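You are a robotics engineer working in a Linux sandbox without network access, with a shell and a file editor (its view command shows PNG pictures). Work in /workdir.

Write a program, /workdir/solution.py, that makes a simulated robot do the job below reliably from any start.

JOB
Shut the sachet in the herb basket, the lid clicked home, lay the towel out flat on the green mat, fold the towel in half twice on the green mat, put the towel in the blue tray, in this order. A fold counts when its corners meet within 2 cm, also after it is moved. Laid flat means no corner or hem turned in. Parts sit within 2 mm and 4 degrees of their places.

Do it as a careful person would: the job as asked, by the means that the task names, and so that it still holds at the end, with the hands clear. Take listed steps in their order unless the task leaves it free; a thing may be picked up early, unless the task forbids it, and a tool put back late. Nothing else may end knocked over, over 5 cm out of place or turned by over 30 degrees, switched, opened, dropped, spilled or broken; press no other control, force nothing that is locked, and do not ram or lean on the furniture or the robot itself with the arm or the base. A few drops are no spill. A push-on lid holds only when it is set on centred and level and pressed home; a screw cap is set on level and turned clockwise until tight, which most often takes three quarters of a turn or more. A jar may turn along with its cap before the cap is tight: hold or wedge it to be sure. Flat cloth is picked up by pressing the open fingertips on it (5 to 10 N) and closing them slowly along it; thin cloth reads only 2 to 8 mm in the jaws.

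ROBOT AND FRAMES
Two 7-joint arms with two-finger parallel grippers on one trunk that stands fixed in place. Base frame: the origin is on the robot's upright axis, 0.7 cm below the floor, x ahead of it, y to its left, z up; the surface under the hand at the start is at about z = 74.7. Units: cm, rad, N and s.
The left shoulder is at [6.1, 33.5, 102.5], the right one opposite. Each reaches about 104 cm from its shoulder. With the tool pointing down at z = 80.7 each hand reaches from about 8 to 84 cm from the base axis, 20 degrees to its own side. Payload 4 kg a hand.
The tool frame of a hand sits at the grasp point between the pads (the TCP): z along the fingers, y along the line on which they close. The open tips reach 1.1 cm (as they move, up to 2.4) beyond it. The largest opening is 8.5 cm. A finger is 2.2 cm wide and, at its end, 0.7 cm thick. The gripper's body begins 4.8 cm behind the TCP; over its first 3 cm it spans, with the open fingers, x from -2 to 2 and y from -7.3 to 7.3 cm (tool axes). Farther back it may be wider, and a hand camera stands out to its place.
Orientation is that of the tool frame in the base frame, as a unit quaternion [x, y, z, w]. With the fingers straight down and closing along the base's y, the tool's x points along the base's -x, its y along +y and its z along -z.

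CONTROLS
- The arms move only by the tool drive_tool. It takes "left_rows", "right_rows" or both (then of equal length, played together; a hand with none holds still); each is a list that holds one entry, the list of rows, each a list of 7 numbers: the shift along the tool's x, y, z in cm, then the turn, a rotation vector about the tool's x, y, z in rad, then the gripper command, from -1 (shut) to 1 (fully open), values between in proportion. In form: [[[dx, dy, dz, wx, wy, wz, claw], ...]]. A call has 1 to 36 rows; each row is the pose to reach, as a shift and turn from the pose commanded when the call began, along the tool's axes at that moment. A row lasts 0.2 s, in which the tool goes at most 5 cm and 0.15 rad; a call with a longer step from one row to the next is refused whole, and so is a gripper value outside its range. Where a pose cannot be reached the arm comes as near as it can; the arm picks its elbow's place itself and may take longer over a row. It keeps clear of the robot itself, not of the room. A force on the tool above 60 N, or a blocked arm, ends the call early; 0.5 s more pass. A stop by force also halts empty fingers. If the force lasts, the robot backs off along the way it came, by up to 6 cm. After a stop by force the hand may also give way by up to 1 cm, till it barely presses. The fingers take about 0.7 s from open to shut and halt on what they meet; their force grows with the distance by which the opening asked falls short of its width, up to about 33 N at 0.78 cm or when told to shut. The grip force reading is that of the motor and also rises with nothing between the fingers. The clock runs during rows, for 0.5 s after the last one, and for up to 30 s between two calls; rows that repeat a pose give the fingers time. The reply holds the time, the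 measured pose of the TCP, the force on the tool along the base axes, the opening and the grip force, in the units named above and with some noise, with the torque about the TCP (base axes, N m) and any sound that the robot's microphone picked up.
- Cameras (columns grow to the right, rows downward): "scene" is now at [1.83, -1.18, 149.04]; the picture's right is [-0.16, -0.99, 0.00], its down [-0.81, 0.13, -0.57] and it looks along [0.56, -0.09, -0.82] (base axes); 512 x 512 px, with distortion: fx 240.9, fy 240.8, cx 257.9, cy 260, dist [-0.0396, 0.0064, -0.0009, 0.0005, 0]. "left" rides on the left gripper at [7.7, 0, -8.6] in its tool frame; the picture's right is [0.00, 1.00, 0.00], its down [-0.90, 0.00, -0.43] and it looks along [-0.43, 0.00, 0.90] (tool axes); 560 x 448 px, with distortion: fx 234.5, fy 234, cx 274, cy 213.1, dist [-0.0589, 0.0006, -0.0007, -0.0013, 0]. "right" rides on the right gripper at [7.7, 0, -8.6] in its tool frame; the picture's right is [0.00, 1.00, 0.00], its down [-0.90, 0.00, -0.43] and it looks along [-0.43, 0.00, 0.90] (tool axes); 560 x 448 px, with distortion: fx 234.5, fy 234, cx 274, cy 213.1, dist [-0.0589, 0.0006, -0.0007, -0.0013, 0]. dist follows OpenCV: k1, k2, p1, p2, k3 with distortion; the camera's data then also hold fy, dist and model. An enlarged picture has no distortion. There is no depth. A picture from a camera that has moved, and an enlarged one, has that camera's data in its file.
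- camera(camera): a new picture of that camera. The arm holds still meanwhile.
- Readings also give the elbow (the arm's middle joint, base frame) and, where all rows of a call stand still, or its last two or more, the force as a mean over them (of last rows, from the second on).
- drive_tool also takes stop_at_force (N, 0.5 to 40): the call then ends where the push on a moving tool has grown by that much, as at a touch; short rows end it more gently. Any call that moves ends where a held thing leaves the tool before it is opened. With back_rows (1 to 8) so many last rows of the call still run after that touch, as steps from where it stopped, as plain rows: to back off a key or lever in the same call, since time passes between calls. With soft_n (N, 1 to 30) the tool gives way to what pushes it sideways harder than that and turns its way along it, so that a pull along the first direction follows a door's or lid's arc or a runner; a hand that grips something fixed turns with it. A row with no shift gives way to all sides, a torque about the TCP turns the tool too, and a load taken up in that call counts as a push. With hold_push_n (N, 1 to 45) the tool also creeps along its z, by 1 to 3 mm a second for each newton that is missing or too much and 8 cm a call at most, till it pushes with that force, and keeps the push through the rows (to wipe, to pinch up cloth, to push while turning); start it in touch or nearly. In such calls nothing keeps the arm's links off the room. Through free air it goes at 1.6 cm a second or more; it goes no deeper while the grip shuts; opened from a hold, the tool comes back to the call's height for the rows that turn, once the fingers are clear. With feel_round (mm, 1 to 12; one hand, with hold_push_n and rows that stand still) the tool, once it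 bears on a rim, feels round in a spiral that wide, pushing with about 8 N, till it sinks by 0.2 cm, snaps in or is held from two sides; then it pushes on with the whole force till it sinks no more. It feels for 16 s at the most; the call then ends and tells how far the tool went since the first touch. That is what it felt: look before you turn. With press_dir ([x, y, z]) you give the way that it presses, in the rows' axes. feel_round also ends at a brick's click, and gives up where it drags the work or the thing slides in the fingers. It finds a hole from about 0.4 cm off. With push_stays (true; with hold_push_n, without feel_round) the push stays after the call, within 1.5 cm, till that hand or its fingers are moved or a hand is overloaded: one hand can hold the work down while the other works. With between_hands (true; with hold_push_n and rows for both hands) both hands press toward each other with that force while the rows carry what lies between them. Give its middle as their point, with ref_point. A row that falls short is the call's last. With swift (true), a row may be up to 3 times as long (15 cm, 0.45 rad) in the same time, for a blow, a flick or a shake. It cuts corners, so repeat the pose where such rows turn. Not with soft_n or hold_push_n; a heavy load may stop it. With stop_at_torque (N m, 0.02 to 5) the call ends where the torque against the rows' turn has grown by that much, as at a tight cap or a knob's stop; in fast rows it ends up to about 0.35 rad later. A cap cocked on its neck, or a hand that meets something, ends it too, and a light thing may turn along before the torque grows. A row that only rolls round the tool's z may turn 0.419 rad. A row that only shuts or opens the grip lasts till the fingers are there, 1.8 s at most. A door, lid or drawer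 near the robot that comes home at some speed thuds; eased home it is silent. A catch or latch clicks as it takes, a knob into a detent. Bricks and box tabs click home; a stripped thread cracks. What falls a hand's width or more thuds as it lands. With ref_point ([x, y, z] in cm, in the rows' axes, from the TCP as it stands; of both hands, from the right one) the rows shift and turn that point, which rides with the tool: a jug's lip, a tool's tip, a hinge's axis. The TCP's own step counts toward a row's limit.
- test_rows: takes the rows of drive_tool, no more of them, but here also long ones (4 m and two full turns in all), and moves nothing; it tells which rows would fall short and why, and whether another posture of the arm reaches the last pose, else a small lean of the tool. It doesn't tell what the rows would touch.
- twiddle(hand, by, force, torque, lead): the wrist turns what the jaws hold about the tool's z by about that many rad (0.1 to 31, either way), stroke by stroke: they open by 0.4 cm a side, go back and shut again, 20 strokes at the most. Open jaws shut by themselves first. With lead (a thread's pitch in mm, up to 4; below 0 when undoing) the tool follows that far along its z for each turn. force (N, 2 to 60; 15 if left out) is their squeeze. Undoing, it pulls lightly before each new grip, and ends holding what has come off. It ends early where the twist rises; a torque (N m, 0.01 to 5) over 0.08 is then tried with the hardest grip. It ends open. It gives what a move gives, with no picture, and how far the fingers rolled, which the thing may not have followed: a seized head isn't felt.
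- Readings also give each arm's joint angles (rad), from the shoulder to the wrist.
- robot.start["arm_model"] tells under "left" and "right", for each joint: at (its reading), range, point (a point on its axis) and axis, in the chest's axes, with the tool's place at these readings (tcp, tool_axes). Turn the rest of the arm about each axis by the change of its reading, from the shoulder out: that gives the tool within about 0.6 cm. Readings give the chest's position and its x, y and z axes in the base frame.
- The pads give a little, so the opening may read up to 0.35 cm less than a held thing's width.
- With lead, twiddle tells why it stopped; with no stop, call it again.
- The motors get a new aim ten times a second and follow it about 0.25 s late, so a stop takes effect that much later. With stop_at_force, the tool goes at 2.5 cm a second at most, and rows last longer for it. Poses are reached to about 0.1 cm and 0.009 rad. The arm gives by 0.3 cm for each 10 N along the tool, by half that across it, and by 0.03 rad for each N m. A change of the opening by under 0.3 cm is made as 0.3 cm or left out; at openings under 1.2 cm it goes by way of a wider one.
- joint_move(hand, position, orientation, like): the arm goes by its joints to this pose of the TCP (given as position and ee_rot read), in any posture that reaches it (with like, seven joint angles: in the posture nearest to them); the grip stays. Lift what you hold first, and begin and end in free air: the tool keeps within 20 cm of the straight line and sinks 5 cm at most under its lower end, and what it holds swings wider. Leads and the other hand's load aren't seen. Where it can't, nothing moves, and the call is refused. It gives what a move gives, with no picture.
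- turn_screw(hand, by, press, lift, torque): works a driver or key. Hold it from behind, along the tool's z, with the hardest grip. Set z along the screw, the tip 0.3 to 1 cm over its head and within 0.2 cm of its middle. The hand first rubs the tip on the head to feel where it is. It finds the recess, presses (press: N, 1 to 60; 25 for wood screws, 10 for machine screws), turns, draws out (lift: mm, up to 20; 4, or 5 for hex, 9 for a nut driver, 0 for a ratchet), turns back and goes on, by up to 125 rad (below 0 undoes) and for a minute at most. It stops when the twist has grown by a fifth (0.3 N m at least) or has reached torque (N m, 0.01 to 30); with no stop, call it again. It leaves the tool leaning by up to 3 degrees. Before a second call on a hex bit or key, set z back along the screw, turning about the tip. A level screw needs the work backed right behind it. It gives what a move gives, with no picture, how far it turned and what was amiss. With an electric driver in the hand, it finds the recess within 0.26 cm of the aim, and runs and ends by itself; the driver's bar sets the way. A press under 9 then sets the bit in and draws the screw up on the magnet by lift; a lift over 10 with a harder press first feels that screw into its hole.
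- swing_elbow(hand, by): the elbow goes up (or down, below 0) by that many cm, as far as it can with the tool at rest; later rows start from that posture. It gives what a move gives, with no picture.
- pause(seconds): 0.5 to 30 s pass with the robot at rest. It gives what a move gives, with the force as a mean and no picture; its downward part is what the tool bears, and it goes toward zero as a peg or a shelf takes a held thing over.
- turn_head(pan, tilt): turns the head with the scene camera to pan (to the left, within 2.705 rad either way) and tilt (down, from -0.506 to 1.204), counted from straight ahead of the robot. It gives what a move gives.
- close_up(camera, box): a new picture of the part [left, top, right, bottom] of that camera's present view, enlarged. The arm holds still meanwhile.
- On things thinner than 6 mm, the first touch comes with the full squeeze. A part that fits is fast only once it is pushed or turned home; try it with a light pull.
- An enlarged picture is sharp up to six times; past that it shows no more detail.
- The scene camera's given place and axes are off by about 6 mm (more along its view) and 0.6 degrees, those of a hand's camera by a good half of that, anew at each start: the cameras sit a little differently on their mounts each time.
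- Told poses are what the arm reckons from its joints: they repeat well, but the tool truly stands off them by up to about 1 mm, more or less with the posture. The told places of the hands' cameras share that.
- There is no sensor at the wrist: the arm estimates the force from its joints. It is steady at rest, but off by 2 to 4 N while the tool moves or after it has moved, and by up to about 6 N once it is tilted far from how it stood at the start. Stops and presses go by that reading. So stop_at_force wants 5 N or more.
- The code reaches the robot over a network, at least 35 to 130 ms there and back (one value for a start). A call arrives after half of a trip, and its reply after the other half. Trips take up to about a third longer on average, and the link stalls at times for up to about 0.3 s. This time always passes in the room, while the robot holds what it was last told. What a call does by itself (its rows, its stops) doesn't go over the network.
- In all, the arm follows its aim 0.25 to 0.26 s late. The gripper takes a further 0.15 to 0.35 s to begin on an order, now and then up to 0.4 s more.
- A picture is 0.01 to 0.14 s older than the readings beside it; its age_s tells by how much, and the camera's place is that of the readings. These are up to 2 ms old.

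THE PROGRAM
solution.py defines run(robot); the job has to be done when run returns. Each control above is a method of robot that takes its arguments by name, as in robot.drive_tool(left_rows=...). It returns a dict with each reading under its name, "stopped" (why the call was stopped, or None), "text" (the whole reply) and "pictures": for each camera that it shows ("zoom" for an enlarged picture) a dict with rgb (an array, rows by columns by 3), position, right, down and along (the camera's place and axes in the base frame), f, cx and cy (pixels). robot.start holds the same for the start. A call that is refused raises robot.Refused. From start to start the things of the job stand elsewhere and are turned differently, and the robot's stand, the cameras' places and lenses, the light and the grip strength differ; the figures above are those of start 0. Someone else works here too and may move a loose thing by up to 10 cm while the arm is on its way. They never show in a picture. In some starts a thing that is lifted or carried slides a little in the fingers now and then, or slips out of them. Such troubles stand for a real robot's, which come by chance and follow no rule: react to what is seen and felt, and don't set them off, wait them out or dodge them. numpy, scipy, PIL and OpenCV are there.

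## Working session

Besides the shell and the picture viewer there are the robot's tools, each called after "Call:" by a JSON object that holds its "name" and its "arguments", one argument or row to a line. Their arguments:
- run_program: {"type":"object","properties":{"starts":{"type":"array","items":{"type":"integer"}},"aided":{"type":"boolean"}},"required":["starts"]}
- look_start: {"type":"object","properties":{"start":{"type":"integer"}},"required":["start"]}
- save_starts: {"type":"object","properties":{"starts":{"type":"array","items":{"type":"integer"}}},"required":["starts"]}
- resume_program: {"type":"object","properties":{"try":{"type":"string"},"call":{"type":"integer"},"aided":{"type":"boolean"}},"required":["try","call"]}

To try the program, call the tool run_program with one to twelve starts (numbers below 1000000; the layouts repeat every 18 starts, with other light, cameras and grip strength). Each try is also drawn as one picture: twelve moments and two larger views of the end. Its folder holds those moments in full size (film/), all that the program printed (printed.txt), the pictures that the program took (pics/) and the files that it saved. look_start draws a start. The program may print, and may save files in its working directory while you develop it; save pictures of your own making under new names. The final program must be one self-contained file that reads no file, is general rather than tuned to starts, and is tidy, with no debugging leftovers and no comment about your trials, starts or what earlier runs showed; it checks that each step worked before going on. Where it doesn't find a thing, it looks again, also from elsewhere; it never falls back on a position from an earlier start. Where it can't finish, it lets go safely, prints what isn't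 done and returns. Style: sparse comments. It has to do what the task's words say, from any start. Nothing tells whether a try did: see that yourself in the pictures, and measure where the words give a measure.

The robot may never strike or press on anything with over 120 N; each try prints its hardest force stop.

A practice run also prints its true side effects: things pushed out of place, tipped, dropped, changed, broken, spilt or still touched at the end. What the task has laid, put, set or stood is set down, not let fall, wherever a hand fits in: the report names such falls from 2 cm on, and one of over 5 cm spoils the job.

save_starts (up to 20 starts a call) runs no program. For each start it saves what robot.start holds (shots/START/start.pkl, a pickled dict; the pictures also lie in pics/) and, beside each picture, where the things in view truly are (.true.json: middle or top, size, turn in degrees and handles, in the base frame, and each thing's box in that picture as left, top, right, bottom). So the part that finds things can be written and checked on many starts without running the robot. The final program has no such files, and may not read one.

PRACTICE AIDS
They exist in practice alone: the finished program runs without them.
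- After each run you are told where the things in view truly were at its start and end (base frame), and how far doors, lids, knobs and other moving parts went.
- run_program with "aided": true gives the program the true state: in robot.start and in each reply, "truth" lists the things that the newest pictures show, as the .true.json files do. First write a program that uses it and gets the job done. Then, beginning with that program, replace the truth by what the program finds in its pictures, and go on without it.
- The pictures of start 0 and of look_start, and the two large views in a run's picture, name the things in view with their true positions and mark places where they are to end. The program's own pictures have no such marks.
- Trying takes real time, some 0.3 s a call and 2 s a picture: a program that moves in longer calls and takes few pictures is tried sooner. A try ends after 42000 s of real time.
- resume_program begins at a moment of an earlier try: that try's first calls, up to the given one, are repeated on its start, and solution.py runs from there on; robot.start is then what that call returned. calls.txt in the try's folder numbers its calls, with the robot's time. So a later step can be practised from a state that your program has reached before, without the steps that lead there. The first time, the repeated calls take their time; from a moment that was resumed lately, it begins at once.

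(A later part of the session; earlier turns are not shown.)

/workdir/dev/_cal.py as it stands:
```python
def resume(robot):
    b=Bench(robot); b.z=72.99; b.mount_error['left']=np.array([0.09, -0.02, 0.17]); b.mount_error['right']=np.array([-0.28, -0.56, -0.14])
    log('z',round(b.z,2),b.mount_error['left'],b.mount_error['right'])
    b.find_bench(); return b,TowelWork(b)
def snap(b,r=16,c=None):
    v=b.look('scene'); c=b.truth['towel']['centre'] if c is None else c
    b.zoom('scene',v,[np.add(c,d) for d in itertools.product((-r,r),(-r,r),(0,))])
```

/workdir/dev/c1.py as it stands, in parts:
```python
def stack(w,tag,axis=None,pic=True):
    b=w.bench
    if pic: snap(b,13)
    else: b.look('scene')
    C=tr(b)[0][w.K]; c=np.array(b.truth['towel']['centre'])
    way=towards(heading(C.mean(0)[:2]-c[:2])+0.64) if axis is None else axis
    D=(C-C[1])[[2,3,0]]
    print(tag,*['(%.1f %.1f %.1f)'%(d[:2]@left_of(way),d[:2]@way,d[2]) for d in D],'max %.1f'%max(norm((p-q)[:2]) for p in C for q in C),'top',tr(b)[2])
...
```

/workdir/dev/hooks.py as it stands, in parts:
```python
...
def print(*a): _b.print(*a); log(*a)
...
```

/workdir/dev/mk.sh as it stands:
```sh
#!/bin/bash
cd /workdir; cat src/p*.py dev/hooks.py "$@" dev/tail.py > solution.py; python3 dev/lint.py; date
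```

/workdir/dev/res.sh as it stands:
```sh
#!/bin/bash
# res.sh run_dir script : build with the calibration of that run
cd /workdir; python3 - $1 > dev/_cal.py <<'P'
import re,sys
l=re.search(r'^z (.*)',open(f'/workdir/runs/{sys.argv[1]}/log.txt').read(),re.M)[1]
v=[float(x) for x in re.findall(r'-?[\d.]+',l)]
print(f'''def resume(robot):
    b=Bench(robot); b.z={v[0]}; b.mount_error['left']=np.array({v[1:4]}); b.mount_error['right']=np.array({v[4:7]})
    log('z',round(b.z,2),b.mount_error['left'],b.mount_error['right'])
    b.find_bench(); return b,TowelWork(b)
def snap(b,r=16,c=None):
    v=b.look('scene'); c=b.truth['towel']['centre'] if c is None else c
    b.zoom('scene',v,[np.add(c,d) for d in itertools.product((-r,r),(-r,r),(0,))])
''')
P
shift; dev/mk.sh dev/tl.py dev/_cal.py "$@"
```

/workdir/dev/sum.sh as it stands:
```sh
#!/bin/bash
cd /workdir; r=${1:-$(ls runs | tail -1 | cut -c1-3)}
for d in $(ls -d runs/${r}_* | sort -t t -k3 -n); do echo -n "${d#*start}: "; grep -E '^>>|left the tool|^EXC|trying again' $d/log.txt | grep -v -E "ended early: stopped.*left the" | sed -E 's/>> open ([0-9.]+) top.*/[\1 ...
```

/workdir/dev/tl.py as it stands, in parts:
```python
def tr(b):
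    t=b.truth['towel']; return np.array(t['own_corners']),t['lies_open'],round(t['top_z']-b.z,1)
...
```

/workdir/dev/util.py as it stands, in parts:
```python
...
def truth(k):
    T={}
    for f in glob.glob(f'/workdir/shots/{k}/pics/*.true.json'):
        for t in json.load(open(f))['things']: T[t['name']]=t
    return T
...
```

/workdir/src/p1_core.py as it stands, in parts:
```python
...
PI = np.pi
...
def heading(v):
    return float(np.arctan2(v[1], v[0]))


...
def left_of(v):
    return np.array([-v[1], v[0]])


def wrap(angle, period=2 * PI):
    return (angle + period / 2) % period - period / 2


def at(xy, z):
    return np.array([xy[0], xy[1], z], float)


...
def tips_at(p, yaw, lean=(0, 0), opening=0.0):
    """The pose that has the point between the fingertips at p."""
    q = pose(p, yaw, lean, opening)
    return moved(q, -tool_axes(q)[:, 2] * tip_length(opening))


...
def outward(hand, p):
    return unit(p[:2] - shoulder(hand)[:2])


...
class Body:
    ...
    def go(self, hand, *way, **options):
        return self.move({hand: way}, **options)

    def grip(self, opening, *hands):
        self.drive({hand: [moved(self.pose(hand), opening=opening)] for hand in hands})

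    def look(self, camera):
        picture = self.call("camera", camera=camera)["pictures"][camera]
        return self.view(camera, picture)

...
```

```bash
cd /workdir && cat dev/hooks.py dev/tail.py; dev/sum.sh 048 | sed -E 's/^([0-9]+): .* F2/\1: F2/'
```

```text
# ---- dev hooks
import time as _time, traceback as _tb, builtins as _b
_T0=_time.time()
np.set_printoptions(precision=2,suppress=True,linewidth=200)
_LOG=open('log.txt','w',buffering=1)
def log(*a): _b.print(*a,file=_LOG)
def print(*a): _b.print(*a); log(*a)
_call=Body.call
Body.n=0; Body.truth={}; VERBOSE=False; LIMIT=1800
def call(s,control,**k):
    s.n+=1
    if _time.time()-_T0>LIMIT: raise TimeoutError
    if control=='joint_move': log('home',k['hand'],s.joints(k['hand']))
    out=_call(s,control,**k)
    if out.get('truth'): s.truth={**s.truth,**{t['name']:t for t in out['truth']}}
    if control not in('camera','close_up'):
        l=s.state
        hs=[h for h in SIDE if h+'_rows' in k or k.get('hand')==h]
        extra=[x.replace("the force on the tool changed by as much as was asked","FORCE").split("; the commanded")[0][:170] for x in l['text'].split('\n') if x and not x.startswith(('left_','right_','time','chest','head','left joints','right joints','truth'))]
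        (print if VERBOSE or any('FORCE' not in e for e in extra) else log)(f"#{s.n} t={l['time']:.1f}", *[f"| {h[0].upper()} {l[h+'_position']} F{l.get(h+'_mean force') or l[h+'_wrist_force']} o={l[h+'_opening']} g={l[h+'_gripper_force']}" for h in hs], *extra)
    else:
        t={t['name']:t for t in out.get('truth') or []}.get('towel')
        log(f"#{s.n} {control} {k['camera']}", (t['own_corners'],t['lies_open'],t['top_z']) if t else '')
    return out
Body.call=call

_run=run
def run(robot):
    try: _run(robot)
    except Exception as e:
        print('EXC',repr(e),[(f.name,f.lineno) for f in _tb.extract_tb(e.__traceback__)][-5:])
    print('real',round(_time.time()-_T0))
4: F2 (0.2 0.2 0.6)(0.7 0.9 0.7)(-0.0 -0.7 1.9) max 1.7 top 3.9 [20.5 15.8] J (0.2 0.1)(0.7 0.9)(-0.1 -0.7) 1.7 J (0.2 -0.0)(0.8 0.5)(-0.2 -0.7) 1.6 o 1.51 J (0.7 0.7)(0.9 1.4)(-0.1 -0.5) 2.2 J (0.7 0.7)(1.0 1.4)(-0.1 -0.4) 2.1 T (0.6 0.7 0.5)(0.9 1.5 0.6)(-0.1 -0.4 1.9) max 2.1 top 4.0 [20.8 15.5] 
7: F2 (-0.4 -0.3 0.8)(0.2 0.9 1.0)(0.1 -0.5 2.0) max 1.4 top 4.2 [21. 16.5] J (-0.4 -0.3)(0.2 0.9)(0.2 -0.5) 1.4 J (-0.4 -0.3)(0.2 0.8)(0.1 -0.5) 1.3 o 1.48 J (0.0 0.2)(0.3 1.2)(0.1 -0.5) 1.7 J (-0.1 0.1)(0.4 1.2)(0.0 -0.5) 1.7 T (-0.1 0.1 0.8)(0.5 1.1 0.7)(0.0 -0.5 2.1) max 1.7 top 4.0 [21.3 15.7] 
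9: F2 (-0.5 0.3 0.5)(0.1 1.5 0.8)(-0.6 0.1 2.4) max 1.6 top 3.7 [20.8 15.8] J (-0.5 0.3)(0.1 1.5)(-0.6 0.0) 1.6 J (-0.6 0.2)(0.1 1.1)(-0.6 -0.1) 1.3 o 1.43 J (-0.5 0.0)(-0.0 1.2)(-0.9 -0.3) 1.8 J (-0.5 -0.1)(0.1 1.1)(-0.9 -0.3) 1.7 T (-0.5 -0.1 0.4)(0.1 1.1 0.2)(-0.9 -0.3 2.1) max 1.7 top 3.5 [20.4 16.2] 
12: F2 (0.1 0.5 0.6)(0.1 1.0 1.1)(0.1 -0.2 1.9) max 1.2 top 3.9 [20.3 15.5] J (0.1 0.5)(0.1 1.0)(0.1 -0.2) 1.2 J (0.1 0.3)(0.0 0.8)(0.1 -0.3) 1.1 o 1.33 J (0.3 0.7)(-0.3 1.1)(0.2 -0.1) 1.3 J (0.3 0.7)(-0.2 1.1)(0.2 0.0) 1.2 T (0.3 0.7 0.4)(-0.2 1.1 0.8)(0.2 -0.0 2.3) max 1.2 top 4.2 [19.8 15.1] 
14: F2 (0.2 0.2 0.6)(-0.5 0.7 1.0)(-0.0 -0.4 1.8) max 1.2 top 4.2 [20.4 15.5] J (0.2 0.2)(-0.5 0.7)(-0.1 -0.4) 1.2 J (0.2 0.3)(-0.5 0.7)(-0.1 -0.3) 1.0 o 1.37 J (0.5 0.8)(-0.5 1.0)(-0.0 0.2) 1.1 J (0.5 0.9)(-0.4 1.1)(0.1 0.2) 1.1 T (0.5 0.9 0.2)(-0.5 1.0 0.4)(0.1 0.2 1.6) max 1.1 top 4.1 [20.3 15.2] 
17: F2 (0.3 0.7 0.5)(0.2 1.3 1.0)(-0.1 -0.4 2.5) max 1.7 top 3.5 [20.5 15.2] J (0.3 0.7)(0.3 1.3)(-0.1 -0.4) 1.7 J (0.4 0.6)(0.2 0.9)(-0.2 -0.3) 1.2 o 1.6 J (0.6 1.0)(0.2 1.8)(-0.5 -0.1) 2.0 J (0.8 0.9)(0.4 1.7)(-0.5 -0.1) 2.0 T (0.8 1.0 0.3)(0.4 1.7 0.6)(-0.5 -0.1 2.2) max 2.0 top 4.0 [21. 15.6] 
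18: F2 (0.3 -0.1 0.8)(0.2 0.6 1.3)(-0.2 -0.9 2.0) max 1.5 top 4.3 [20.5 16.1] J (0.3 -0.1)(0.1 0.6)(-0.1 -0.9) 1.5 J (0.3 -0.0)(0.1 0.6)(-0.1 -0.8) 1.4 o 1.33 J (0.6 -0.2)(0.5 0.7)(-0.2 -1.0) 1.8 J (0.6 -0.1)(0.5 0.7)(-0.2 -0.9) 1.7 T (0.6 -0.2 0.5)(0.6 0.6 0.8)(-0.3 -0.9 2.0) max 1.7 top 4.5 [21.3 16. ] 
19: F2 (-0.3 0.6 0.7)(0.5 1.5 0.6)(-0.1 -0.1 1.8) max 1.7 top 3.9 [20.4 15.5] J (-0.3 0.6)(0.6 1.4)(-0.1 -0.1) 1.7 J (-0.3 0.4)(0.6 1.0)(-0.1 -0.2) 1.4 o 1.28 J (-0.3 0.4)(0.3 1.2)(-0.4 -0.6) 1.9 J (-0.2 0.4)(0.3 1.1)(-0.5 -0.6) 1.9 T (-0.2 0.4 0.5)(0.3 1.1 0.6)(-0.5 -0.6 1.8) max 1.9 top 4.0 [20.3 15.3] 
20: F2 (0.9 -0.4 0.5)(0.7 1.4 0.7)(0.2 -0.1 2.2) max 1.8 top 4.2 [20.7 16.2] J (0.9 -0.3)(0.6 1.5)(0.2 -0.1) 1.8 J (1.0 -0.3)(0.7 1.2)(0.2 0.0) 1.5 o 1.44 J (1.0 -0.0)(0.5 1.3)(-0.0 -0.2) 1.6 J (1.1 -0.0)(0.6 1.3)(-0.0 -0.2) 1.6 T (1.1 -0.1 0.5)(0.8 1.2 0.6)(-0.0 -0.2 2.3) max 1.6 top 4.2 [21. 15.8] 
21: F2 (-0.2 0.4 0.7)(-0.4 0.6 1.3)(-0.3 -0.4 2.2) max 1.0 top 4.0 [20.5 15.4] J (-0.2 0.4)(-0.4 0.6)(-0.3 -0.4) 1.0 J (-0.1 0.2)(-0.4 0.4)(-0.3 -0.3) 0.7 o 1.41 J (-0.2 1.1)(-0.6 1.1)(-1.0 0.3) 1.2 J (-0.1 1.0)(-0.7 1.1)(-1.0 0.3) 1.3 T (-0.0 1.0 0.2)(-0.7 1.1 0.6)(-1.0 0.3 2.1) max 1.3 top 4.2 [21.5 16.7] 
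23: F2 (-0.1 0.4 0.6)(0.2 1.1 1.3)(0.1 -0.5 2.2) max 1.6 top 4.4 [20.8 16.1] J (-0.1 0.4)(0.2 1.1)(0.2 -0.5) 1.6 J (0.0 0.2)(0.3 0.8)(0.1 -0.5) 1.3 o 1.57 J (0.2 0.2)(-0.1 1.1)(-0.3 -0.7) 1.8 J (0.2 0.1)(0.2 1.0)(-0.3 -0.7) 1.7 T (0.2 0.1 0.6)(0.2 1.0 1.0)(-0.3 -0.7 2.0) max 1.7 top 3.9 [21.2 15.8] 
24: F2 (-0.0 0.5 0.5)(-0.1 1.1 1.2)(0.5 -0.1 2.8) max 1.4 top 3.8 [20.3 15.8] J (-0.1 0.5)(-0.1 1.1)(0.5 -0.1) 1.4 J (-0.1 0.4)(-0.1 0.8)(0.3 -0.0) 0.9 o 1.51 J (-0.0 0.8)(-0.2 1.5)(0.1 0.0) 1.6 J (-0.0 0.8)(-0.2 1.4)(0.1 0.1) 1.4 T (-0.0 0.8 0.4)(-0.2 1.4 0.8)(0.1 0.1 2.5) max 1.4 top 3.8 [20.1 16.3] 
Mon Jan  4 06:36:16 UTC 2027
```

```bash
cd /workdir && for s in 4 17; do echo == $s; tail -25 runs/048_start$s/log.txt; done; ls runs/048_start4 runs/048_start4/pics | tail -30
```

```text
== 4
#344 t=707.6 | R [42.8, -5.73, 76.96] F[-0.9, -0.3, 2.5] o=7.08 g=0.6 stopped in row 8 (right hand): FORCE
#345 t=710.6 | R [43.08, -4.29, 77.56] F[-0.4, -3.9, 3.0] o=2.64 g=2.0
#346 t=712.0 | R [43.1, -4.18, 77.79] F[-0.26, -3.41, 4.43] o=1.51 g=21.3
>> o 1.51
#347 t=714.7 | R [45.29, 4.93, 101.38] F[0.0, -1.2, -1.1] o=1.44 g=19.9
#348 t=721.0 | R [51.49, -30.64, 79.12] F[-1.0, -1.5, 4.0] o=1.32 g=17.1
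#349 t=723.8 | R [51.63, -30.7, 78.23] F[3.5, -2.1, 2.1] o=6.89 g=0.1
#350 t=725.0 | R [51.68, -30.72, 85.15] F[0.8, -1.8, 1.2] o=6.84 g=0.1
#351 camera scene ([[52.9, -36.6, 75.9], [52.1, -37.1, 75.4], [51.6, -37.1, 77.3], [53.7, -36.6, 76.1]], 0.26, 78.6)
>> J (0.7 0.7)(0.9 1.4)(-0.1 -0.5) 2.2
#352 t=728.1 | R [46.87, -35.28, 85.6] F[0.5, -2.8, 0.3] o=5.16 g=0.0
#353 camera right ([[52.9, -36.6, 75.9], [52.1, -37.1, 75.4], [51.6, -37.1, 77.3], [53.7, -36.6, 76.1]], 0.26, 78.6)
corner right 3 err [0.04 0.28] prior [-0.8  -0.02] h 1.5 flaw 1.2
#354 t=729.7 | R [46.88, -35.28, 85.6] F[0.39, -2.72, 0.38] o=0.0 g=18.4
#355 t=731.3 | R [56.19, -35.71, 81.86] F[1.4, -0.8, 1.2] o=0.0 g=18.2
#356 t=733.7 | R [56.21, -35.88, 77.66] F[-0.1, -3.2, -0.1] o=0.0 g=18.2
#357 t=736.8 | R [56.22, -35.72, 77.75] F[0.4, -1.2, 0.6] o=0.0 g=18.2
#358 t=737.9 | R [56.26, -35.77, 86.4] F[1.9, -1.3, -0.3] o=0.0 g=18.3
#359 camera scene ([[52.8, -36.7, 75.9], [52.0, -37.2, 75.4], [51.6, -37.2, 77.3], [53.6, -36.6, 76.0]], 0.26, 78.6)
>> J (0.7 0.7)(1.0 1.4)(-0.1 -0.4) 2.1
#360 t=741.0 | R [33.18, -50.16, 104.06] F[1.1, -1.6, 0.1] o=8.52 g=0.0
#361 camera scene ([[52.8, -36.7, 75.9], [52.0, -37.2, 75.4], [51.6, -37.2, 77.3], [53.6, -36.6, 76.0]], 0.26, 78.6)
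#362 close_up scene ([[52.8, -36.7, 75.9], [52.0, -37.2, 75.4], [51.6, -37.2, 77.3], [53.6, -36.6, 76.0]], 0.26, 78.6)
>> T (0.6 0.7 0.5)(0.9 1.5 0.6)(-0.1 -0.4 1.9) max 2.1 top 4.0 [20.8 15.5]
real 2008
== 17
#181 t=331.1 | R [42.1, -5.73, 77.05] F[0.7, -1.38, 5.68] o=1.6 g=19.2
>> o 1.6
#182 t=333.7 | R [43.13, 3.57, 100.91] F[1.4, -0.8, 0.1] o=1.52 g=17.4
#183 t=339.9 | R [48.95, -34.95, 78.39] F[-1.0, 0.0, 7.0] o=1.36 g=14.0
#184 t=342.7 | R [48.97, -35.0, 77.54] F[2.9, -1.6, 3.3] o=6.79 g=0.2
#185 t=343.7 | R [48.93, -35.02, 84.51] F[2.2, -0.5, 0.8] o=6.79 g=0.1
#186 camera scene ([[49.9, -40.9, 76.6], [51.8, -40.3, 75.2], [51.0, -39.9, 75.0], [50.0, -40.4, 74.6]], 0.26, 77.9)
>> J (0.6 1.0)(0.2 1.8)(-0.5 -0.1) 2.0
#187 t=346.8 | R [45.02, -40.25, 84.97] F[1.8, 0.5, 2.0] o=5.19 g=0.0
#188 camera right ([[49.9, -40.9, 76.6], [51.8, -40.3, 75.2], [51.0, -39.9, 75.0], [50.0, -40.4, 74.6]], 0.26, 77.9)
corner right 1 err [0.   0.44] prior [-0.65 -0.41] h 1.2 flaw 1.2
#189 t=348.7 | R [45.05, -40.27, 85.01] F[1.57, 0.52, 1.99] o=0.0 g=16.0
#190 t=350.3 | R [54.15, -38.87, 81.14] F[1.3, -1.4, 1.7] o=0.0 g=15.7
#191 t=352.6 | R [54.19, -39.02, 77.1] F[2.0, -1.2, 2.8] o=0.0 g=15.6
#192 t=355.6 | R [54.21, -38.9, 77.05] F[-0.3, -1.1, 1.8] o=0.0 g=15.3
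#193 t=356.6 | R [54.17, -38.94, 85.86] F[0.4, -1.8, 0.6] o=0.0 g=15.6
#194 camera scene ([[49.9, -41.0, 76.8], [51.7, -40.2, 75.2], [51.0, -39.8, 74.9], [50.0, -40.5, 74.6]], 0.26, 78.0)
>> J (0.8 0.9)(0.4 1.7)(-0.5 -0.1) 2.0
#195 t=359.1 | R [32.98, -50.15, 103.92] F[1.5, 1.1, 1.8] o=8.5 g=0.1
home right [ 0.38  0.05  1.01  1.86 -0.04  1.26  0.34]
#196 t=361.1 | R [32.96, -49.97, 103.95] F[0.8, 0.2, 1.2] o=8.5 g=0.0
#197 camera scene ([[49.9, -41.0, 76.8], [51.7, -40.2, 75.2], [51.0, -39.8, 74.9], [50.0, -40.5, 74.6]], 0.26, 78.0)
#198 close_up scene ([[49.9, -41.0, 76.8], [51.7, -40.2, 75.2], [51.0, -39.8, 74.9], [50.0, -40.5, 74.6]], 0.26, 78.0)
>> T (0.8 1.0 0.3)(0.4 1.7 0.6)(-0.5 -0.1 2.2) max 2.0 top 4.0 [21.  15.6]
real 946
354_left.json
354_left.png
355_right.json
355_right.png
365_scene.json
365_scene.png
366_zoom.json
366_zoom.png
367_scene.json
367_scene.png
369_right.json
369_right.png
370_scene.json
370_scene.png
372_right.json
372_right.png
378_scene.json
378_scene.png
380_right.json
380_right.png
389_scene.json
389_scene.png
391_right.json
391_right.png
397_scene.json
397_scene.png
399_scene.json
399_scene.png
400_zoom.json
400_zoom.png
```

```bash
cd /workdir && tail -22 runs/048_start17/calls.txt | cut -c1-160; grep -E '^K|^site' runs/048_start17/log.txt; ls runs/048_start17/pics | tail -22; cat runs/046_start15/printed.txt runs/047_start15/printed.txt
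```

```text
177 322.2 s camera
178 323.7 s drive_tool
179 326.1 s drive_tool
180 329.1 s drive_tool
181 331.1 s drive_tool
182 333.7 s drive_tool
183 339.9 s drive_tool
184 342.7 s drive_tool
185 343.7 s drive_tool
186 343.8 s camera
187 346.8 s drive_tool
188 346.9 s camera
189 348.7 s drive_tool
190 350.3 s drive_tool
191 352.6 s drive_tool
192 355.6 s drive_tool
193 356.6 s drive_tool
194 356.7 s camera
195 359.1 s drive_tool
196 361.1 s joint_move
197 361.2 s camera
198 361.3 s close_up
site [53. 10.] -0.1
K [0, 3, 2, 1]
196_scene.json
196_scene.png
198_right.json
198_right.png
199_scene.json
199_scene.png
201_right.json
201_right.png
207_scene.json
207_scene.png
209_right.json
209_right.png
219_scene.json
219_scene.png
221_right.json
221_right.png
227_scene.json
227_scene.png
230_scene.json
230_scene.png
231_zoom.json
231_zoom.png
before (0.7 0.5 0.8) (0.3 1.0 1.3) (0.0 -0.7 2.7) max 1.7 top 3.8
1.2766567590929299
pressing (0.6 0.4 0.3) (0.3 0.9 1.0) (-0.2 -0.6 1.1) max 1.5 top 3.8
pressed (0.5 0.4 0.7) (0.2 0.9 1.3) (-0.2 -0.7 2.5) max 1.6 top 3.8
jogging (0.9 -0.3 0.8) (0.5 -0.3 1.3) (-0.3 -0.7 2.2) max 1.2 top 3.7
jogged (0.6 -0.1 0.8) (0.3 0.1 1.3) (-0.3 -0.7 2.5) max 1.1 top 3.7
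[0.  0.1 0. ]
stroked (0.4 -0.5 0.7) (0.3 -0.1 1.3) (-0.6 -0.1 2.5) max 1.1 top 3.7
[ 11.9 -11.6   0. ]
nudged (0.6 -0.5 0.8) (0.5 -0.0 1.3) (-0.6 -0.3 2.5) max 1.2 top 3.5
[-0.5 -1.1  0. ]
real 98
before (0.7 0.5 0.8) (0.3 1.0 1.3) (0.0 -0.7 2.7) max 1.7 top 3.8
end 1.5 ing (0.8 0.1 0.6) (0.6 0.2 1.5) (-0.0 -0.2 3.0) max 0.9 top 5.0
end 1.5 (0.8 0.1 0.7) (0.4 0.5 1.3) (-0.2 -0.5 2.4) max 1.2 top 3.7
[-0.04 -0.4 ]
side 1 ing (0.6 0.1 0.6) (0.5 0.3 1.2) (0.6 -0.7 2.8) max 1.0 top 3.7
side 1 (0.7 0.1 0.7) (0.4 0.5 1.2) (-0.1 -0.6 2.4) max 1.2 top 3.7
[0.74 0.33]
end 3 ing (0.7 0.1 0.5) (0.7 0.2 1.5) (0.0 -0.6 2.4) max 1.1 top 5.4
end 3 (0.7 0.3 0.6) (0.6 0.6 1.3) (-0.3 -0.5 2.4) max 1.4 top 3.6
[-0.28 -0.78]
side 2.5 ing (0.6 0.2 0.7) (0.6 0.5 1.3) (0.9 -0.5 3.7) max 1.1 top 4.0
side 2.5 (0.7 0.2 0.6) (0.6 0.6 1.3) (-0.1 -0.5 2.5) max 1.3 top 3.6
[2.16 0.49]
real 95
```

View /workdir/runs/048_start17/pics/221_right.png

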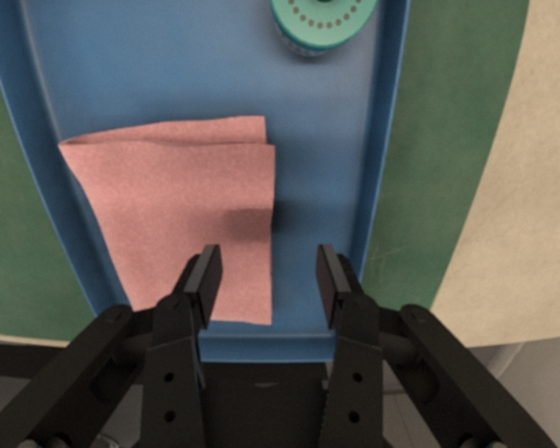

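View /workdir/runs/048_start17/pics/231_zoom.png

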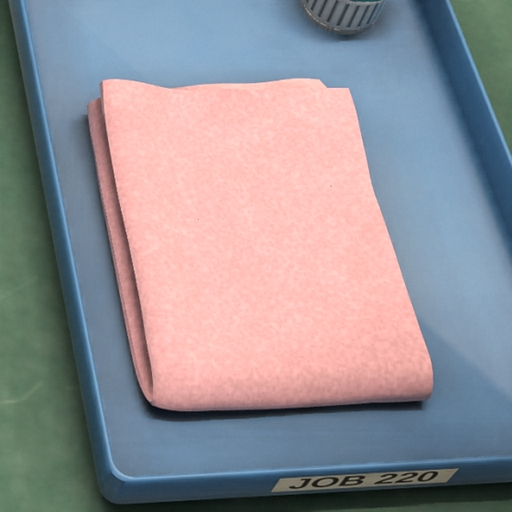

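```bash
cd /workdir && cat dev/e17.py
```

```text
def side(w,name):
    b=w.bench; C=tr(b)[0][w.K]; v=b.look('scene'); m=C.mean(0); way=w.way
    ims=[]
    for s in (-17,-2):
        c=m+at(way*s,0); ims.append(b.zoom('scene',v,[c+d for d in itertools.product((-3,3),(-5,5),(0,))]).rgb[128:384])
    cv2.imwrite(name+'.png',np.hstack(ims)[...,::-1])
def run(robot):
    b,w=resume(robot); w.K=[0,3,2,1]; h='right'
    b.look('scene'); C=tr(b)[0][w.K]; c=np.array(b.truth['towel']['centre'])
    way=w.way=towards(heading(C.mean(0)[:2]-c[:2])+0.64); out=left_of(way)
    stack(w,'before',way,False); side(w,'s0')
    def P(a,o,z,yaw=heading(out),op=0): return tips_at(at(C[1,:2]+a*way+o*out,b.z+z),yaw,opening=op)
    def away(): b.go(h,moved(b.pose(h),UP*4),P(12,8,14))
    b.go(h,P(-2.2,1.5,8)); b.go(h,P(-2.2,1.5,0.5),step=0.4,stop_at_force=6); print(b.tips(h)[2]-b.z); stack(w,'pressing',way,False); away(); stack(w,'pressed',way,False); side(w,'s1')
    b.go(h,P(4,0.8,8),P(4,0.8,0.3)); b.go(h,P(0.2,0.8,0.3),step=0.4); stack(w,'jogging',way,False); b.go(h,P(3,0.8,0.3),step=0.5); away(); stack(w,'jogged',way,False); side(w,'s2')
    print(tr(b)[0][w.K[1]]-C[1])
    b.go(h,P(-17,2,8),P(-17,2,1.9),step=2); b.go(h,P(-1,2,1.9),step=1); away(); stack(w,'stroked',way,False); side(w,'s3')
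    print(tr(b)[0][w.K[1]]-C[1]); C=tr(b)[0][w.K]
    b.go(h,P(-5,2,8),P(-5,2,1.55),step=2); b.go(h,P(-3.8,2,1.55),step=0.3); away(); stack(w,'nudged',way,False); side(w,'s4')
    print(tr(b)[0][w.K[1]]-C[1])
```

```bash
cd /workdir && cat > dev/e19.py <<'E'
def run(robot):
    b,w=resume(robot); w.K=KK; h='right'
    b.look('scene'); C=tr(b)[0][w.K]; c=np.array(b.truth['towel']['centre'])
    way=w.way=b.tray_axis*np.sign(b.tray_axis@(C.mean(0)-c)[:2]); out=left_of(way)
    stack(w,'before',way,False); B=C[1].copy()
    ahead=heading(outward(h,c))
    def P(a,o,z,yaw,op=0,lean=0): return tips_at(at(O+a*way+o*out,b.z+0.4+z),yaw,lean*way,opening=op)
    for mode,depth,inset,op,lean in VAR:
        C=tr(b)[0][w.K]; O=way*(C[:,:2]@way).max()+out*(C[:,:2]@out).mean()
        yaw=ahead+wrap(heading(out if mode=='w' else way)-ahead,PI)
        b.grip(op,h)
        half=0.7 if mode=='w' else 1.1
        b.go(h,P(2,inset,8,yaw,op,lean),P(2,inset,0.3,yaw,op,lean)); b.go(h,P(half-depth,inset,0.3,yaw,op,lean),step=0.5); stack(w,'  ing',way,False)
        b.go(h,P(2,inset,0.3,yaw,op,lean),step=0.5); b.go(h,P(2,inset,8,yaw,op,lean)); stack(w,f'{mode} {depth} {inset} {op} {lean}',way,False)
        print('    moved',((tr(b)[0][w.K[1]]-B)[:2]@np.array([out,way]).T))
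E
cat > dev/v.py <<'E'
KK=[0,3,2,1]
VAR=[('w',1.8,0.8,0,0),('w',1.8,0.8,0,0),('w',3,0.8,0,0),('w',4.5,0.8,0,0)]
E
dev/res.sh 048_start17 dev/c1.py dev/v.py dev/e19.py
```

```text
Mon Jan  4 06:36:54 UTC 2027
```

Call:
{"name": "resume_program", "arguments": {
  "try": "048_start17",
  "call": 185,
  "aided": true
}}

```text
start 17: the program ran to its end; ended at 377 s after 31 calls; force stops 0; side effects: none; picture: runs/049_start17/film.png
truly, at the start (base frame, cm): herb sachet middle [58.0, -36.5, 76.0], turned -94.0 degrees; basket lid middle [58.3, -28.7, 75.7], turned -94.0 degrees; towel middle [49.4, 24.0, 76.1], its own corners [[59.6, 21.3, 74.3], [54.1, 15.3, 74.3], [52.5, 17.2, 77.4], [48.8, 38.1, 74.2]], 27% lying open; green mat top [65.0, -9.7, 74.0], turned -94.0 degrees; return tray top [45.0, -35.3, 74.4], turned -94.0 degrees; blue tray middle [45.0, -35.3, 75.7], turned -94.0 degrees; herb basket middle [57.6, -43.9, 76.6], turned -94.0 degrees
truly, at the end (base frame, cm): herb sachet middle [58.1, -44.0, 76.4], turned -95.0 degrees; basket lid middle [58.0, -44.0, 79.3], turned -99.0 degrees; towel middle [41.3, -32.6, 75.5], its own corners [[48.2, -41.1, 76.8], [50.2, -40.7, 75.2], [49.6, -40.2, 74.9], [48.5, -40.8, 74.6]], 27% lying open; green mat top [65.0, -9.7, 74.0], turned -94.0 degrees; return tray top [45.0, -35.3, 74.4], turned -94.0 degrees; herb basket middle [58.0, -44.0, 76.6], turned -94.0 degrees; blue tray middle [45.0, -35.3, 75.7], turned -94.0 degrees; torn diaphragm middle [66.9, -78.0, 75.0], turned -94.0 degrees
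before (0.6 1.0 0.4) (0.3 1.8 0.6) (-0.5 -0.1 2.0) max 2.0 top 3.9
  ing (0.5 0.7 -0.1) (0.2 1.2 -0.1) (-0.4 0.7 3.0) max 1.2 top 4.6
w 1.8 0.8 0 0 (0.7 0.8 0.4) (0.3 1.7 0.6) (-0.5 -0.2 2.1) max 2.0 top 3.9
    moved [-0.1   0.01]
  ing (0.6 0.5 -0.2) (0.4 0.9 0.4) (-0.3 0.4 3.5) max 0.9 top 4.9
w 1.8 0.8 0 0 (0.7 0.9 0.3) (0.3 1.7 0.6) (-0.5 -0.2 2.1) max 2.0 top 3.9
    moved [-0.1   0.01]
  ing (0.6 0.4 -0.3) (0.4 0.8 0.3) (-0.3 0.4 3.4) max 0.9 top 5.0
w 3 0.8 0 0 (0.8 0.9 0.3) (0.4 1.6 0.6) (-0.3 -0.3 2.2) max 2.0 top 3.9
    moved [-0.2   0.02]
  ing (0.7 0.4 -0.4) (0.4 0.8 0.2) (-0.3 0.4 3.4) max 1.0 top 5.1
w 4.5 0.8 0 0 (0.7 1.0 0.3) (0.2 1.7 0.6) (-0.3 -0.3 2.2) max 2.0 top 3.9
    moved [-0.53 -1.46]
real 899
```

```bash
cd /workdir && grep -l '^%%' runs/*/log.txt | tr '\n' ' '; for f in $(grep -l '^%%' runs/04*/log.txt | head -14); do echo $f; grep -E '^%%|^>> (F1|F2|T) ' $f | cut -c1-150; done
```

```text
runs/041_start10/log.txt runs/041_start13/log.txt runs/041_start15/log.txt runs/041_start16/log.txt runs/041_start3/log.txt runs/041_start5/log.txt runs/043_start0/log.txt runs/043_start1/log.txt runs/043_start13/log.txt runs/043_start15/log.txt runs/043_start16/log.txt runs/043_start2/log.txt runs/043_start4/log.txt runs/043_start5/log.txt runs/043_start6/log.txt runs/043_start7/log.txt runs/043_start8/log.txt runs/043_start9/log.txt runs/041_start10/log.txt
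%% F1 held (3.7 0.7 1.3) (3.9 -39.0 1.4) (0.8 -39.6 -0.2) tips (3.9 -37.0 1.2) (3.9 -0.9 1.2) 0.46 0.42
>> F1 (0.3 0.8 2.1)(0.8 0.5 0.9) top 2.4 [40.  15.5]
%% F2 held (0.8 0.4 0.8) (0.9 -0.6 3.9) (1.0 -4.9 3.9) tips (5.8 -3.0 2.0) 1.1
>> F2 (0.7 0.4 0.5)(0.5 0.8 1.1)(0.4 -0.3 2.8) max 1.1 top 3.6 [20.3 16.3]
%% T grip (0.6 0.7 0.7) (0.4 1.6 1.6) (-0.5 0.2 4.7) tips (4.7 -1.7 0.5) 1.37
%% T held (-0.4 0.7 0.9) (-1.4 1.0 1.9) (-0.1 0.2 5.4) tips (2.6 4.8 1.0) 1.22
>> T (0.4 -0.3 0.6)(0.0 0.0 1.1)(0.0 -0.6 2.5) max 0.6 top 4.0 [20.  15.6]
runs/041_start13/log.txt
%% F1 held (3.7 -1.4 3.5) (2.0 -39.1 2.1) (-0.1 -39.8 -0.1) tips (2.4 -37.3 0.7) (3.8 -1.3 0.8) 0.31 0.43
>> F1 (0.1 1.1 0.4)(0.4 0.5 0.2) top 1.9 [40.  15.5]
%% F2 held (0.5 0.4 0.3) (0.6 0.0 3.6) (1.9 -2.7 5.3) tips (5.6 -2.6 2.1) 0.67
>> F2 (0.6 0.5 0.3)(0.6 1.1 0.8)(0.3 0.7 1.4) max 1.3 top 3.9 [20.3 16.4]
%% T grip (0.6 -0.2 0.7) (0.5 0.1 1.4) (-0.2 -0.3 3.6) tips (4.7 -2.9 0.3) 1.44
>> T (-3.4 2.4 -3.0)(10.0 -3.6 0.2)(8.0 -5.2 -0.6) max 14.7 top 7.1 [19.3 18.7]
>> T (-3.4 2.4 -3.0)(10.0 -3.6 0.2)(8.0 -5.2 -0.6) max 14.7 top 7.1 [19.3 18.7]
runs/041_start15/log.txt
%% F1 held (2.7 -1.4 2.7) (2.3 -38.6 1.3) (-1.5 -39.0 0.4) tips (2.3 -36.8 1.2) (3.2 -2.0 1.2) 0.41 0.41
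>> F1 (1.1 0.2 1.5)(0.7 -0.1 0.8) top 2.1 [39.8 16. ]
%% F2 held (0.7 0.1 0.7) (0.7 -3.6 4.2) (0.9 -6.1 3.8) tips (5.3 -3.9 2.3) 0.83
>> F2 (0.7 0.1 0.6)(1.1 0.8 1.8)(-0.2 -0.9 2.3) max 2.1 top 4.0 [21.  16.6]
>> F2 (0.7 0.1 0.6)(1.1 0.8 1.8)(-0.2 -0.9 2.3) max 2.1 top 4.0 [21.  16.6]
runs/041_start16/log.txt
%% F1 held (3.5 -0.6 3.4) (2.6 -38.3 1.3) (-0.9 -38.4 0.6) tips (2.7 -36.4 1.0) (3.6 -1.4 1.2) 0.39 0.27
>> F1 (1.4 0.2 1.6)(1.0 0.3 0.8) top 2.4 [40.4 16.2]
%% F2 held (1.0 0.3 0.8) (1.5 -4.0 4.4) (1.2 -5.8 3.9) tips (5.3 -3.5 2.3) 0.72
>> F2 (1.0 0.3 0.8)(1.3 1.2 1.7)(-0.0 -0.4 1.9) max 2.1 top 4.3 [20.4 16.5]
%% T grip (1.5 0.3 0.0) (1.9 1.1 0.0) (-0.2 1.5 4.8) tips (4.8 -1.1 1.2) 1.47
%% T held (-0.6 1.3 0.1) (-1.7 1.6 0.8) (-2.6 0.2 5.2) tips (-0.0 5.1 1.9) 1.35
>> T (1.6 1.2 0.0)(2.3 3.6 0.4)(1.0 2.9 2.9) max 4.3 top 4.9 [20.2 16.4]
runs/041_start3/log.txt
%% F1 held (4.1 0.7 1.5) (4.0 -39.1 1.5) (1.7 -39.8 -0.1) tips (4.0 -37.0 1.2) (4.0 -1.3 1.2) 0.43 0.43
>> F1 (-0.4 1.4 2.2)(1.2 0.9 1.2) top 2.6 [40.9 15.6]
%% F2 held (1.1 0.9 1.3) (-0.0 -0.2 3.0) (1.1 -4.8 4.2) tips (5.8 -2.9 2.2) 0.64
>> F2 (0.9 0.9 0.9)(-0.4 0.4 0.5)(0.2 0.2 2.4) max 1.3 top 4.0 [20.3 16. ]
%% T grip (1.0 -0.0 0.9) (-0.0 1.5 2.2) (0.2 -0.1 5.6) tips (4.6 -1.5 0.6) 1.28
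%% T held (0.7 0.9 1.0) (-1.2 0.1 2.3) (-0.2 0.4 5.4) tips (3.4 3.4 0.7) 1.16
>> T (1.4 0.8 0.5)(-0.1 0.4 0.6)(1.0 0.3 2.2) max 1.6 top 4.2 [20.4 16.5]
runs/041_start5/log.txt
%% F1 held (3.6 0.3 0.9) (3.5 -39.1 1.1) (0.3 -39.6 -0.4) tips (3.4 -37.2 1.0) (3.6 -1.7 0.8) 0.41 0.43
>> F1 (0.1 0.5 1.7)(0.5 0.3 0.4) top 2.0 [40.4 15.6]
%% F2 held (0.5 0.3 0.5) (0.3 0.1 4.2) (0.8 -4.8 2.5) tips (5.5 -2.7 2.2) 0.65
>> F2 (0.5 0.3 0.4)(0.7 2.2 0.4)(0.2 1.0 1.7) max 2.3 top 3.8 [21.2 16.7]
>> F2 (0.5 0.3 0.4)(0.7 2.2 0.4)(0.2 1.0 1.7) max 2.3 top 3.8 [21.2 16.7]
runs/043_start0/log.txt
%% F1 held (2.6 -0.3 3.1) (2.9 -39.1 1.3) (0.1 -39.5 0.0) tips (2.9 -36.9 1.2) (3.2 -1.1 1.4) 0.42 0.27
>> F1 (0.1 0.7 2.0)(0.5 0.2 0.6) top 2.3 [40.8 15.6]
%% F2 held (0.4 0.3 0.6) (0.7 -0.7 4.3) (0.8 -5.3 3.9) tips (5.6 -3.4 2.3) 1.06
>> F2 (0.4 0.3 0.6)(0.3 0.8 1.1)(0.1 -0.5 2.7) max 1.3 top 3.7 [20.7 16.2]
%% T grip (0.0 0.0 1.7) (-0.3 0.5 2.1) (-1.1 -2.5 5.3) tips (3.9 -2.9 0.5) 1.41
%% T held (-0.1 0.0 1.6) (0.1 0.3 2.0) (-2.7 0.4 6.2) tips (-2.2 -4.4 1.2) 1.25
>> T (0.8 0.8 0.5)(-0.1 0.2 0.9)(-0.4 -0.9 2.5) max 2.1 top 4.1 [20.9 16. ]
runs/043_start1/log.txt
%% F1 held (2.6 0.3 1.8) (2.4 -38.2 2.4) (0.3 -39.1 1.1) tips (2.8 -36.9 1.3) (2.7 -1.4 1.1) 0.32 0.53
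>> F1 (0.0 0.7 0.4)(0.0 0.2 1.7) top 2.2 [39.5 14.6]
%% F2 held (-0.1 0.2 1.1) (0.4 -0.7 4.4) (1.2 -5.0 4.1) tips (5.7 -3.2 2.4) 0.61
>> F2 (-0.2 0.2 0.8)(0.3 1.2 1.6)(0.2 -0.0 2.0) max 1.2 top 4.0 [20.  15.3]
%% T grip (0.0 0.5 1.5) (0.4 0.6 2.7) (-0.4 -0.9 5.3) tips (4.5 -2.7 0.7) 1.32
%% T held (0.6 -0.1 1.1) (0.9 -0.6 3.0) (-0.6 0.7 5.6) tips (-3.3 -4.0 1.0) 1.2
>> T (-0.1 0.1 0.6)(0.6 1.4 1.1)(-0.4 -0.2 1.6) max 1.8 top 4.0 [20.7 15.5]
runs/043_start13/log.txt
%% F1 held (3.3 0.3 1.7) (5.3 -38.3 1.5) (2.6 -39.3 0.0) tips (5.0 -36.4 1.4) (3.4 -1.4 1.1) 0.43 0.43
>> F1 (0.3 0.7 1.9)(0.4 0.4 1.0) top 2.2 [39.6 15.1]
%% F2 held (0.4 0.4 0.9) (0.6 -0.2 4.0) (1.7 -5.0 3.9) tips (5.9 -2.9 2.4) 0.84
>> F2 (0.3 0.4 0.5)(0.5 0.8 1.2)(0.5 -0.1 2.6) max 0.9 top 3.5 [20.  15.6]
%% T grip (-0.6 -0.4 1.8) (-0.6 0.0 2.2) (-1.0 -1.4 5.5) tips (3.9 -3.0 0.7) 1.49
%% T held (-0.1 0.3 1.9) (0.3 0.1 2.3) (-0.6 1.3 6.6) tips (-2.9 -3.8 1.9) 1.27
>> T (0.4 -0.2 0.6)(0.2 1.1 0.9)(-0.2 -0.2 2.1) max 1.3 top 4.0 [20.9 16.5]
runs/043_start15/log.txt
%% F1 held (3.7 0.4 1.6) (3.3 -38.1 1.5) (0.4 -39.1 0.0) tips (3.2 -36.5 1.3) (3.5 -1.4 1.3) 0.41 0.53
>> F1 (0.8 0.7 2.3)(0.8 0.6 1.4) top 2.6 [40.3 15.4]
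%% F2 held (0.7 0.5 1.2) (0.6 -0.5 4.2) (0.7 -5.2 3.9) tips (5.4 -3.5 2.5) 0.65
>> F2 (0.7 0.5 0.8)(0.3 1.0 1.3)(0.0 -0.7 2.7) max 1.7 top 3.8 [20.7 15.5]
%% T grip (-0.1 -0.6 1.5) (-0.3 -0.1 1.9) (-0.5 -3.5 5.6) tips (4.3 -3.2 0.4) 1.33
%% T held (0.5 0.2 1.5) (-0.1 0.4 1.8) (2.5 -1.6 6.1) tips (5.1 2.3 0.7) 1.21
>> T (1.2 1.0 0.5)(0.9 2.5 0.6)(0.7 1.2 2.1) max 2.6 top 5.0 [19.4 16.5]
runs/043_start16/log.txt
%% F1 held (3.1 0.2 1.5) (2.9 -38.6 1.7) (-0.0 -39.5 0.0) tips (3.0 -36.8 1.4) (2.9 -1.6 1.4) 0.39 0.39
>> F1 (0.5 0.9 2.6)(0.3 0.2 1.1) top 2.9 [40.7 15.2]
%% F2 held (0.2 0.2 0.7) (0.2 -0.0 3.7) (0.5 -5.3 3.7) tips (5.2 -3.5 2.3) 0.63
>> F2 (0.2 0.2 0.5)(-0.5 0.8 0.7)(-0.4 -0.4 2.7) max 1.2 top 3.9 [20.6 15.5]
%% T grip (-0.3 0.5 1.0) (-1.1 1.2 1.0) (-1.5 -0.8 4.5) tips (3.5 -2.0 0.4) 1.23
%% T held (-1.0 0.0 1.2) (-1.4 -1.0 1.1) (0.7 -0.1 5.5) tips (0.7 4.3 0.6) 1.11
>> T (0.4 0.2 0.5)(-0.3 1.4 0.5)(-0.3 -0.1 2.3) max 1.5 top 4.0 [20.8 15.2]
runs/043_start2/log.txt
%% F1 held (3.4 0.6 1.7) (3.0 -37.9 1.5) (0.1 -38.8 0.1) tips (3.0 -36.1 1.3) (3.3 -1.1 1.0) 0.44 0.44
>> F1 (0.5 0.7 2.4)(0.5 0.8 1.2) top 2.8 [40.5 14.9]
%% F2 held (0.6 0.6 1.2) (0.2 0.3 3.9) (1.0 -5.0 4.2) tips (5.5 -3.1 2.3) 0.68
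>> F2 (0.5 0.6 0.8)(-0.3 1.1 1.1)(-0.2 -0.2 2.6) max 1.3 top 3.8 [20.5 15.5]
%% T grip (0.3 0.1 1.6) (-0.4 0.6 2.0) (-0.7 -2.1 5.3) tips (4.0 -2.6 0.6) 1.56
%% T held (-0.0 -0.1 1.5) (0.3 0.8 2.2) (-2.1 1.3 5.5) tips (-2.5 -3.7 1.0) 1.28
>> T (0.4 0.2 0.6)(-0.1 1.3 0.8)(-0.6 -0.3 2.3) max 1.7 top 4.1 [21.2 16.1]
runs/043_start4/log.txt
%% F1 held (2.6 -0.4 3.6) (2.8 -39.2 1.5) (0.6 -39.6 -0.2) tips (2.8 -37.2 1.1) (3.4 -1.4 1.1) 0.43 0.43
>> F1 (-0.9 0.6 1.4)(0.2 0.1 0.5) top 2.2 [40.5 15.6]
%% F2 held (0.3 0.1 0.5) (0.2 -2.5 4.4) (1.7 -5.3 3.5) tips (5.5 -3.5 2.0) 0.84
>> F2 (0.3 0.3 0.5)(0.3 1.0 1.2)(0.5 -0.4 2.1) max 1.4 top 4.5 [20.6 15.6]
%% T grip (0.1 0.9 0.3) (-0.6 1.4 3.3) (0.4 -0.9 4.7) tips (4.0 -1.8 -0.1) 1.2
>> T (0.8 -4.1 -1.8)(1.0 -6.5 -2.7)(1.9 -6.7 -4.4) max 7.0 top 8.1 [18.5 16.5]
>> T (0.8 -4.1 -1.8)(1.0 -6.5 -2.7)(1.9 -6.7 -4.4) max 7.0 top 8.1 [18.5 16.5]
>> T (0.8 -4.1 -1.8)(1.0 -6.5 -2.7)(1.9 -6.7 -4.4) max 7.0 top 8.1 [18.7 16.8]
%% F1 held (3.2 0.6 1.7) (3.5 -38.5 1.3) (0.6 -39.5 0.9) tips (3.4 -36.8 1.2) (3.2 -1.2 1.2) 0.43 0.43
>> F1 (-0.3 1.0 0.8)(0.7 0.6 1.5) top 2.4 [41.  15.4]
>> F1 (-0.3 1.0 0.8)(0.7 0.6 1.5) top 2.4 [41.  15.4]
>> F1 (-0.3 1.0 0.8)(0.7 0.6 1.5) top 2.4 [41.  15.4]
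>> F1 (-0.3 1.0 0.8)(0.7 0.6 1.5) top 2.4 [41.2 15.5]
runs/043_start5/log.txt
%% F1 held (3.3 0.8 1.5) (4.0 -38.7 1.4) (0.9 -39.4 0.4) tips (3.8 -36.8 1.3) (3.2 -1.2 1.2) 0.41 0.41
>> F1 (0.2 0.7 1.3)(1.3 0.7 2.2) top 2.5 [40.7 15.1]
%% F2 held (0.8 0.6 1.4) (0.6 -0.6 3.8) (0.6 -5.4 3.7) tips (5.4 -3.7 2.4) 0.65
>> F2 (0.8 0.7 0.9)(0.1 0.6 1.2)(-0.1 -1.0 2.0) max 1.9 top 4.1 [20.5 15.7]
%% T grip (0.2 -0.3 1.5) (-0.5 -0.0 2.5) (-0.7 -2.8 5.2) tips (4.2 -2.7 0.7) 1.44
%% T held (0.2 -0.4 1.2) (-0.5 -0.0 2.1) (-1.0 -2.7 4.8) tips (4.3 -2.6 0.7) 1.32
>> T (1.0 1.3 0.3)(0.4 0.8 0.9)(-0.3 -1.3 1.8) max 2.9 top 4.5 [21.4 15.8]
```

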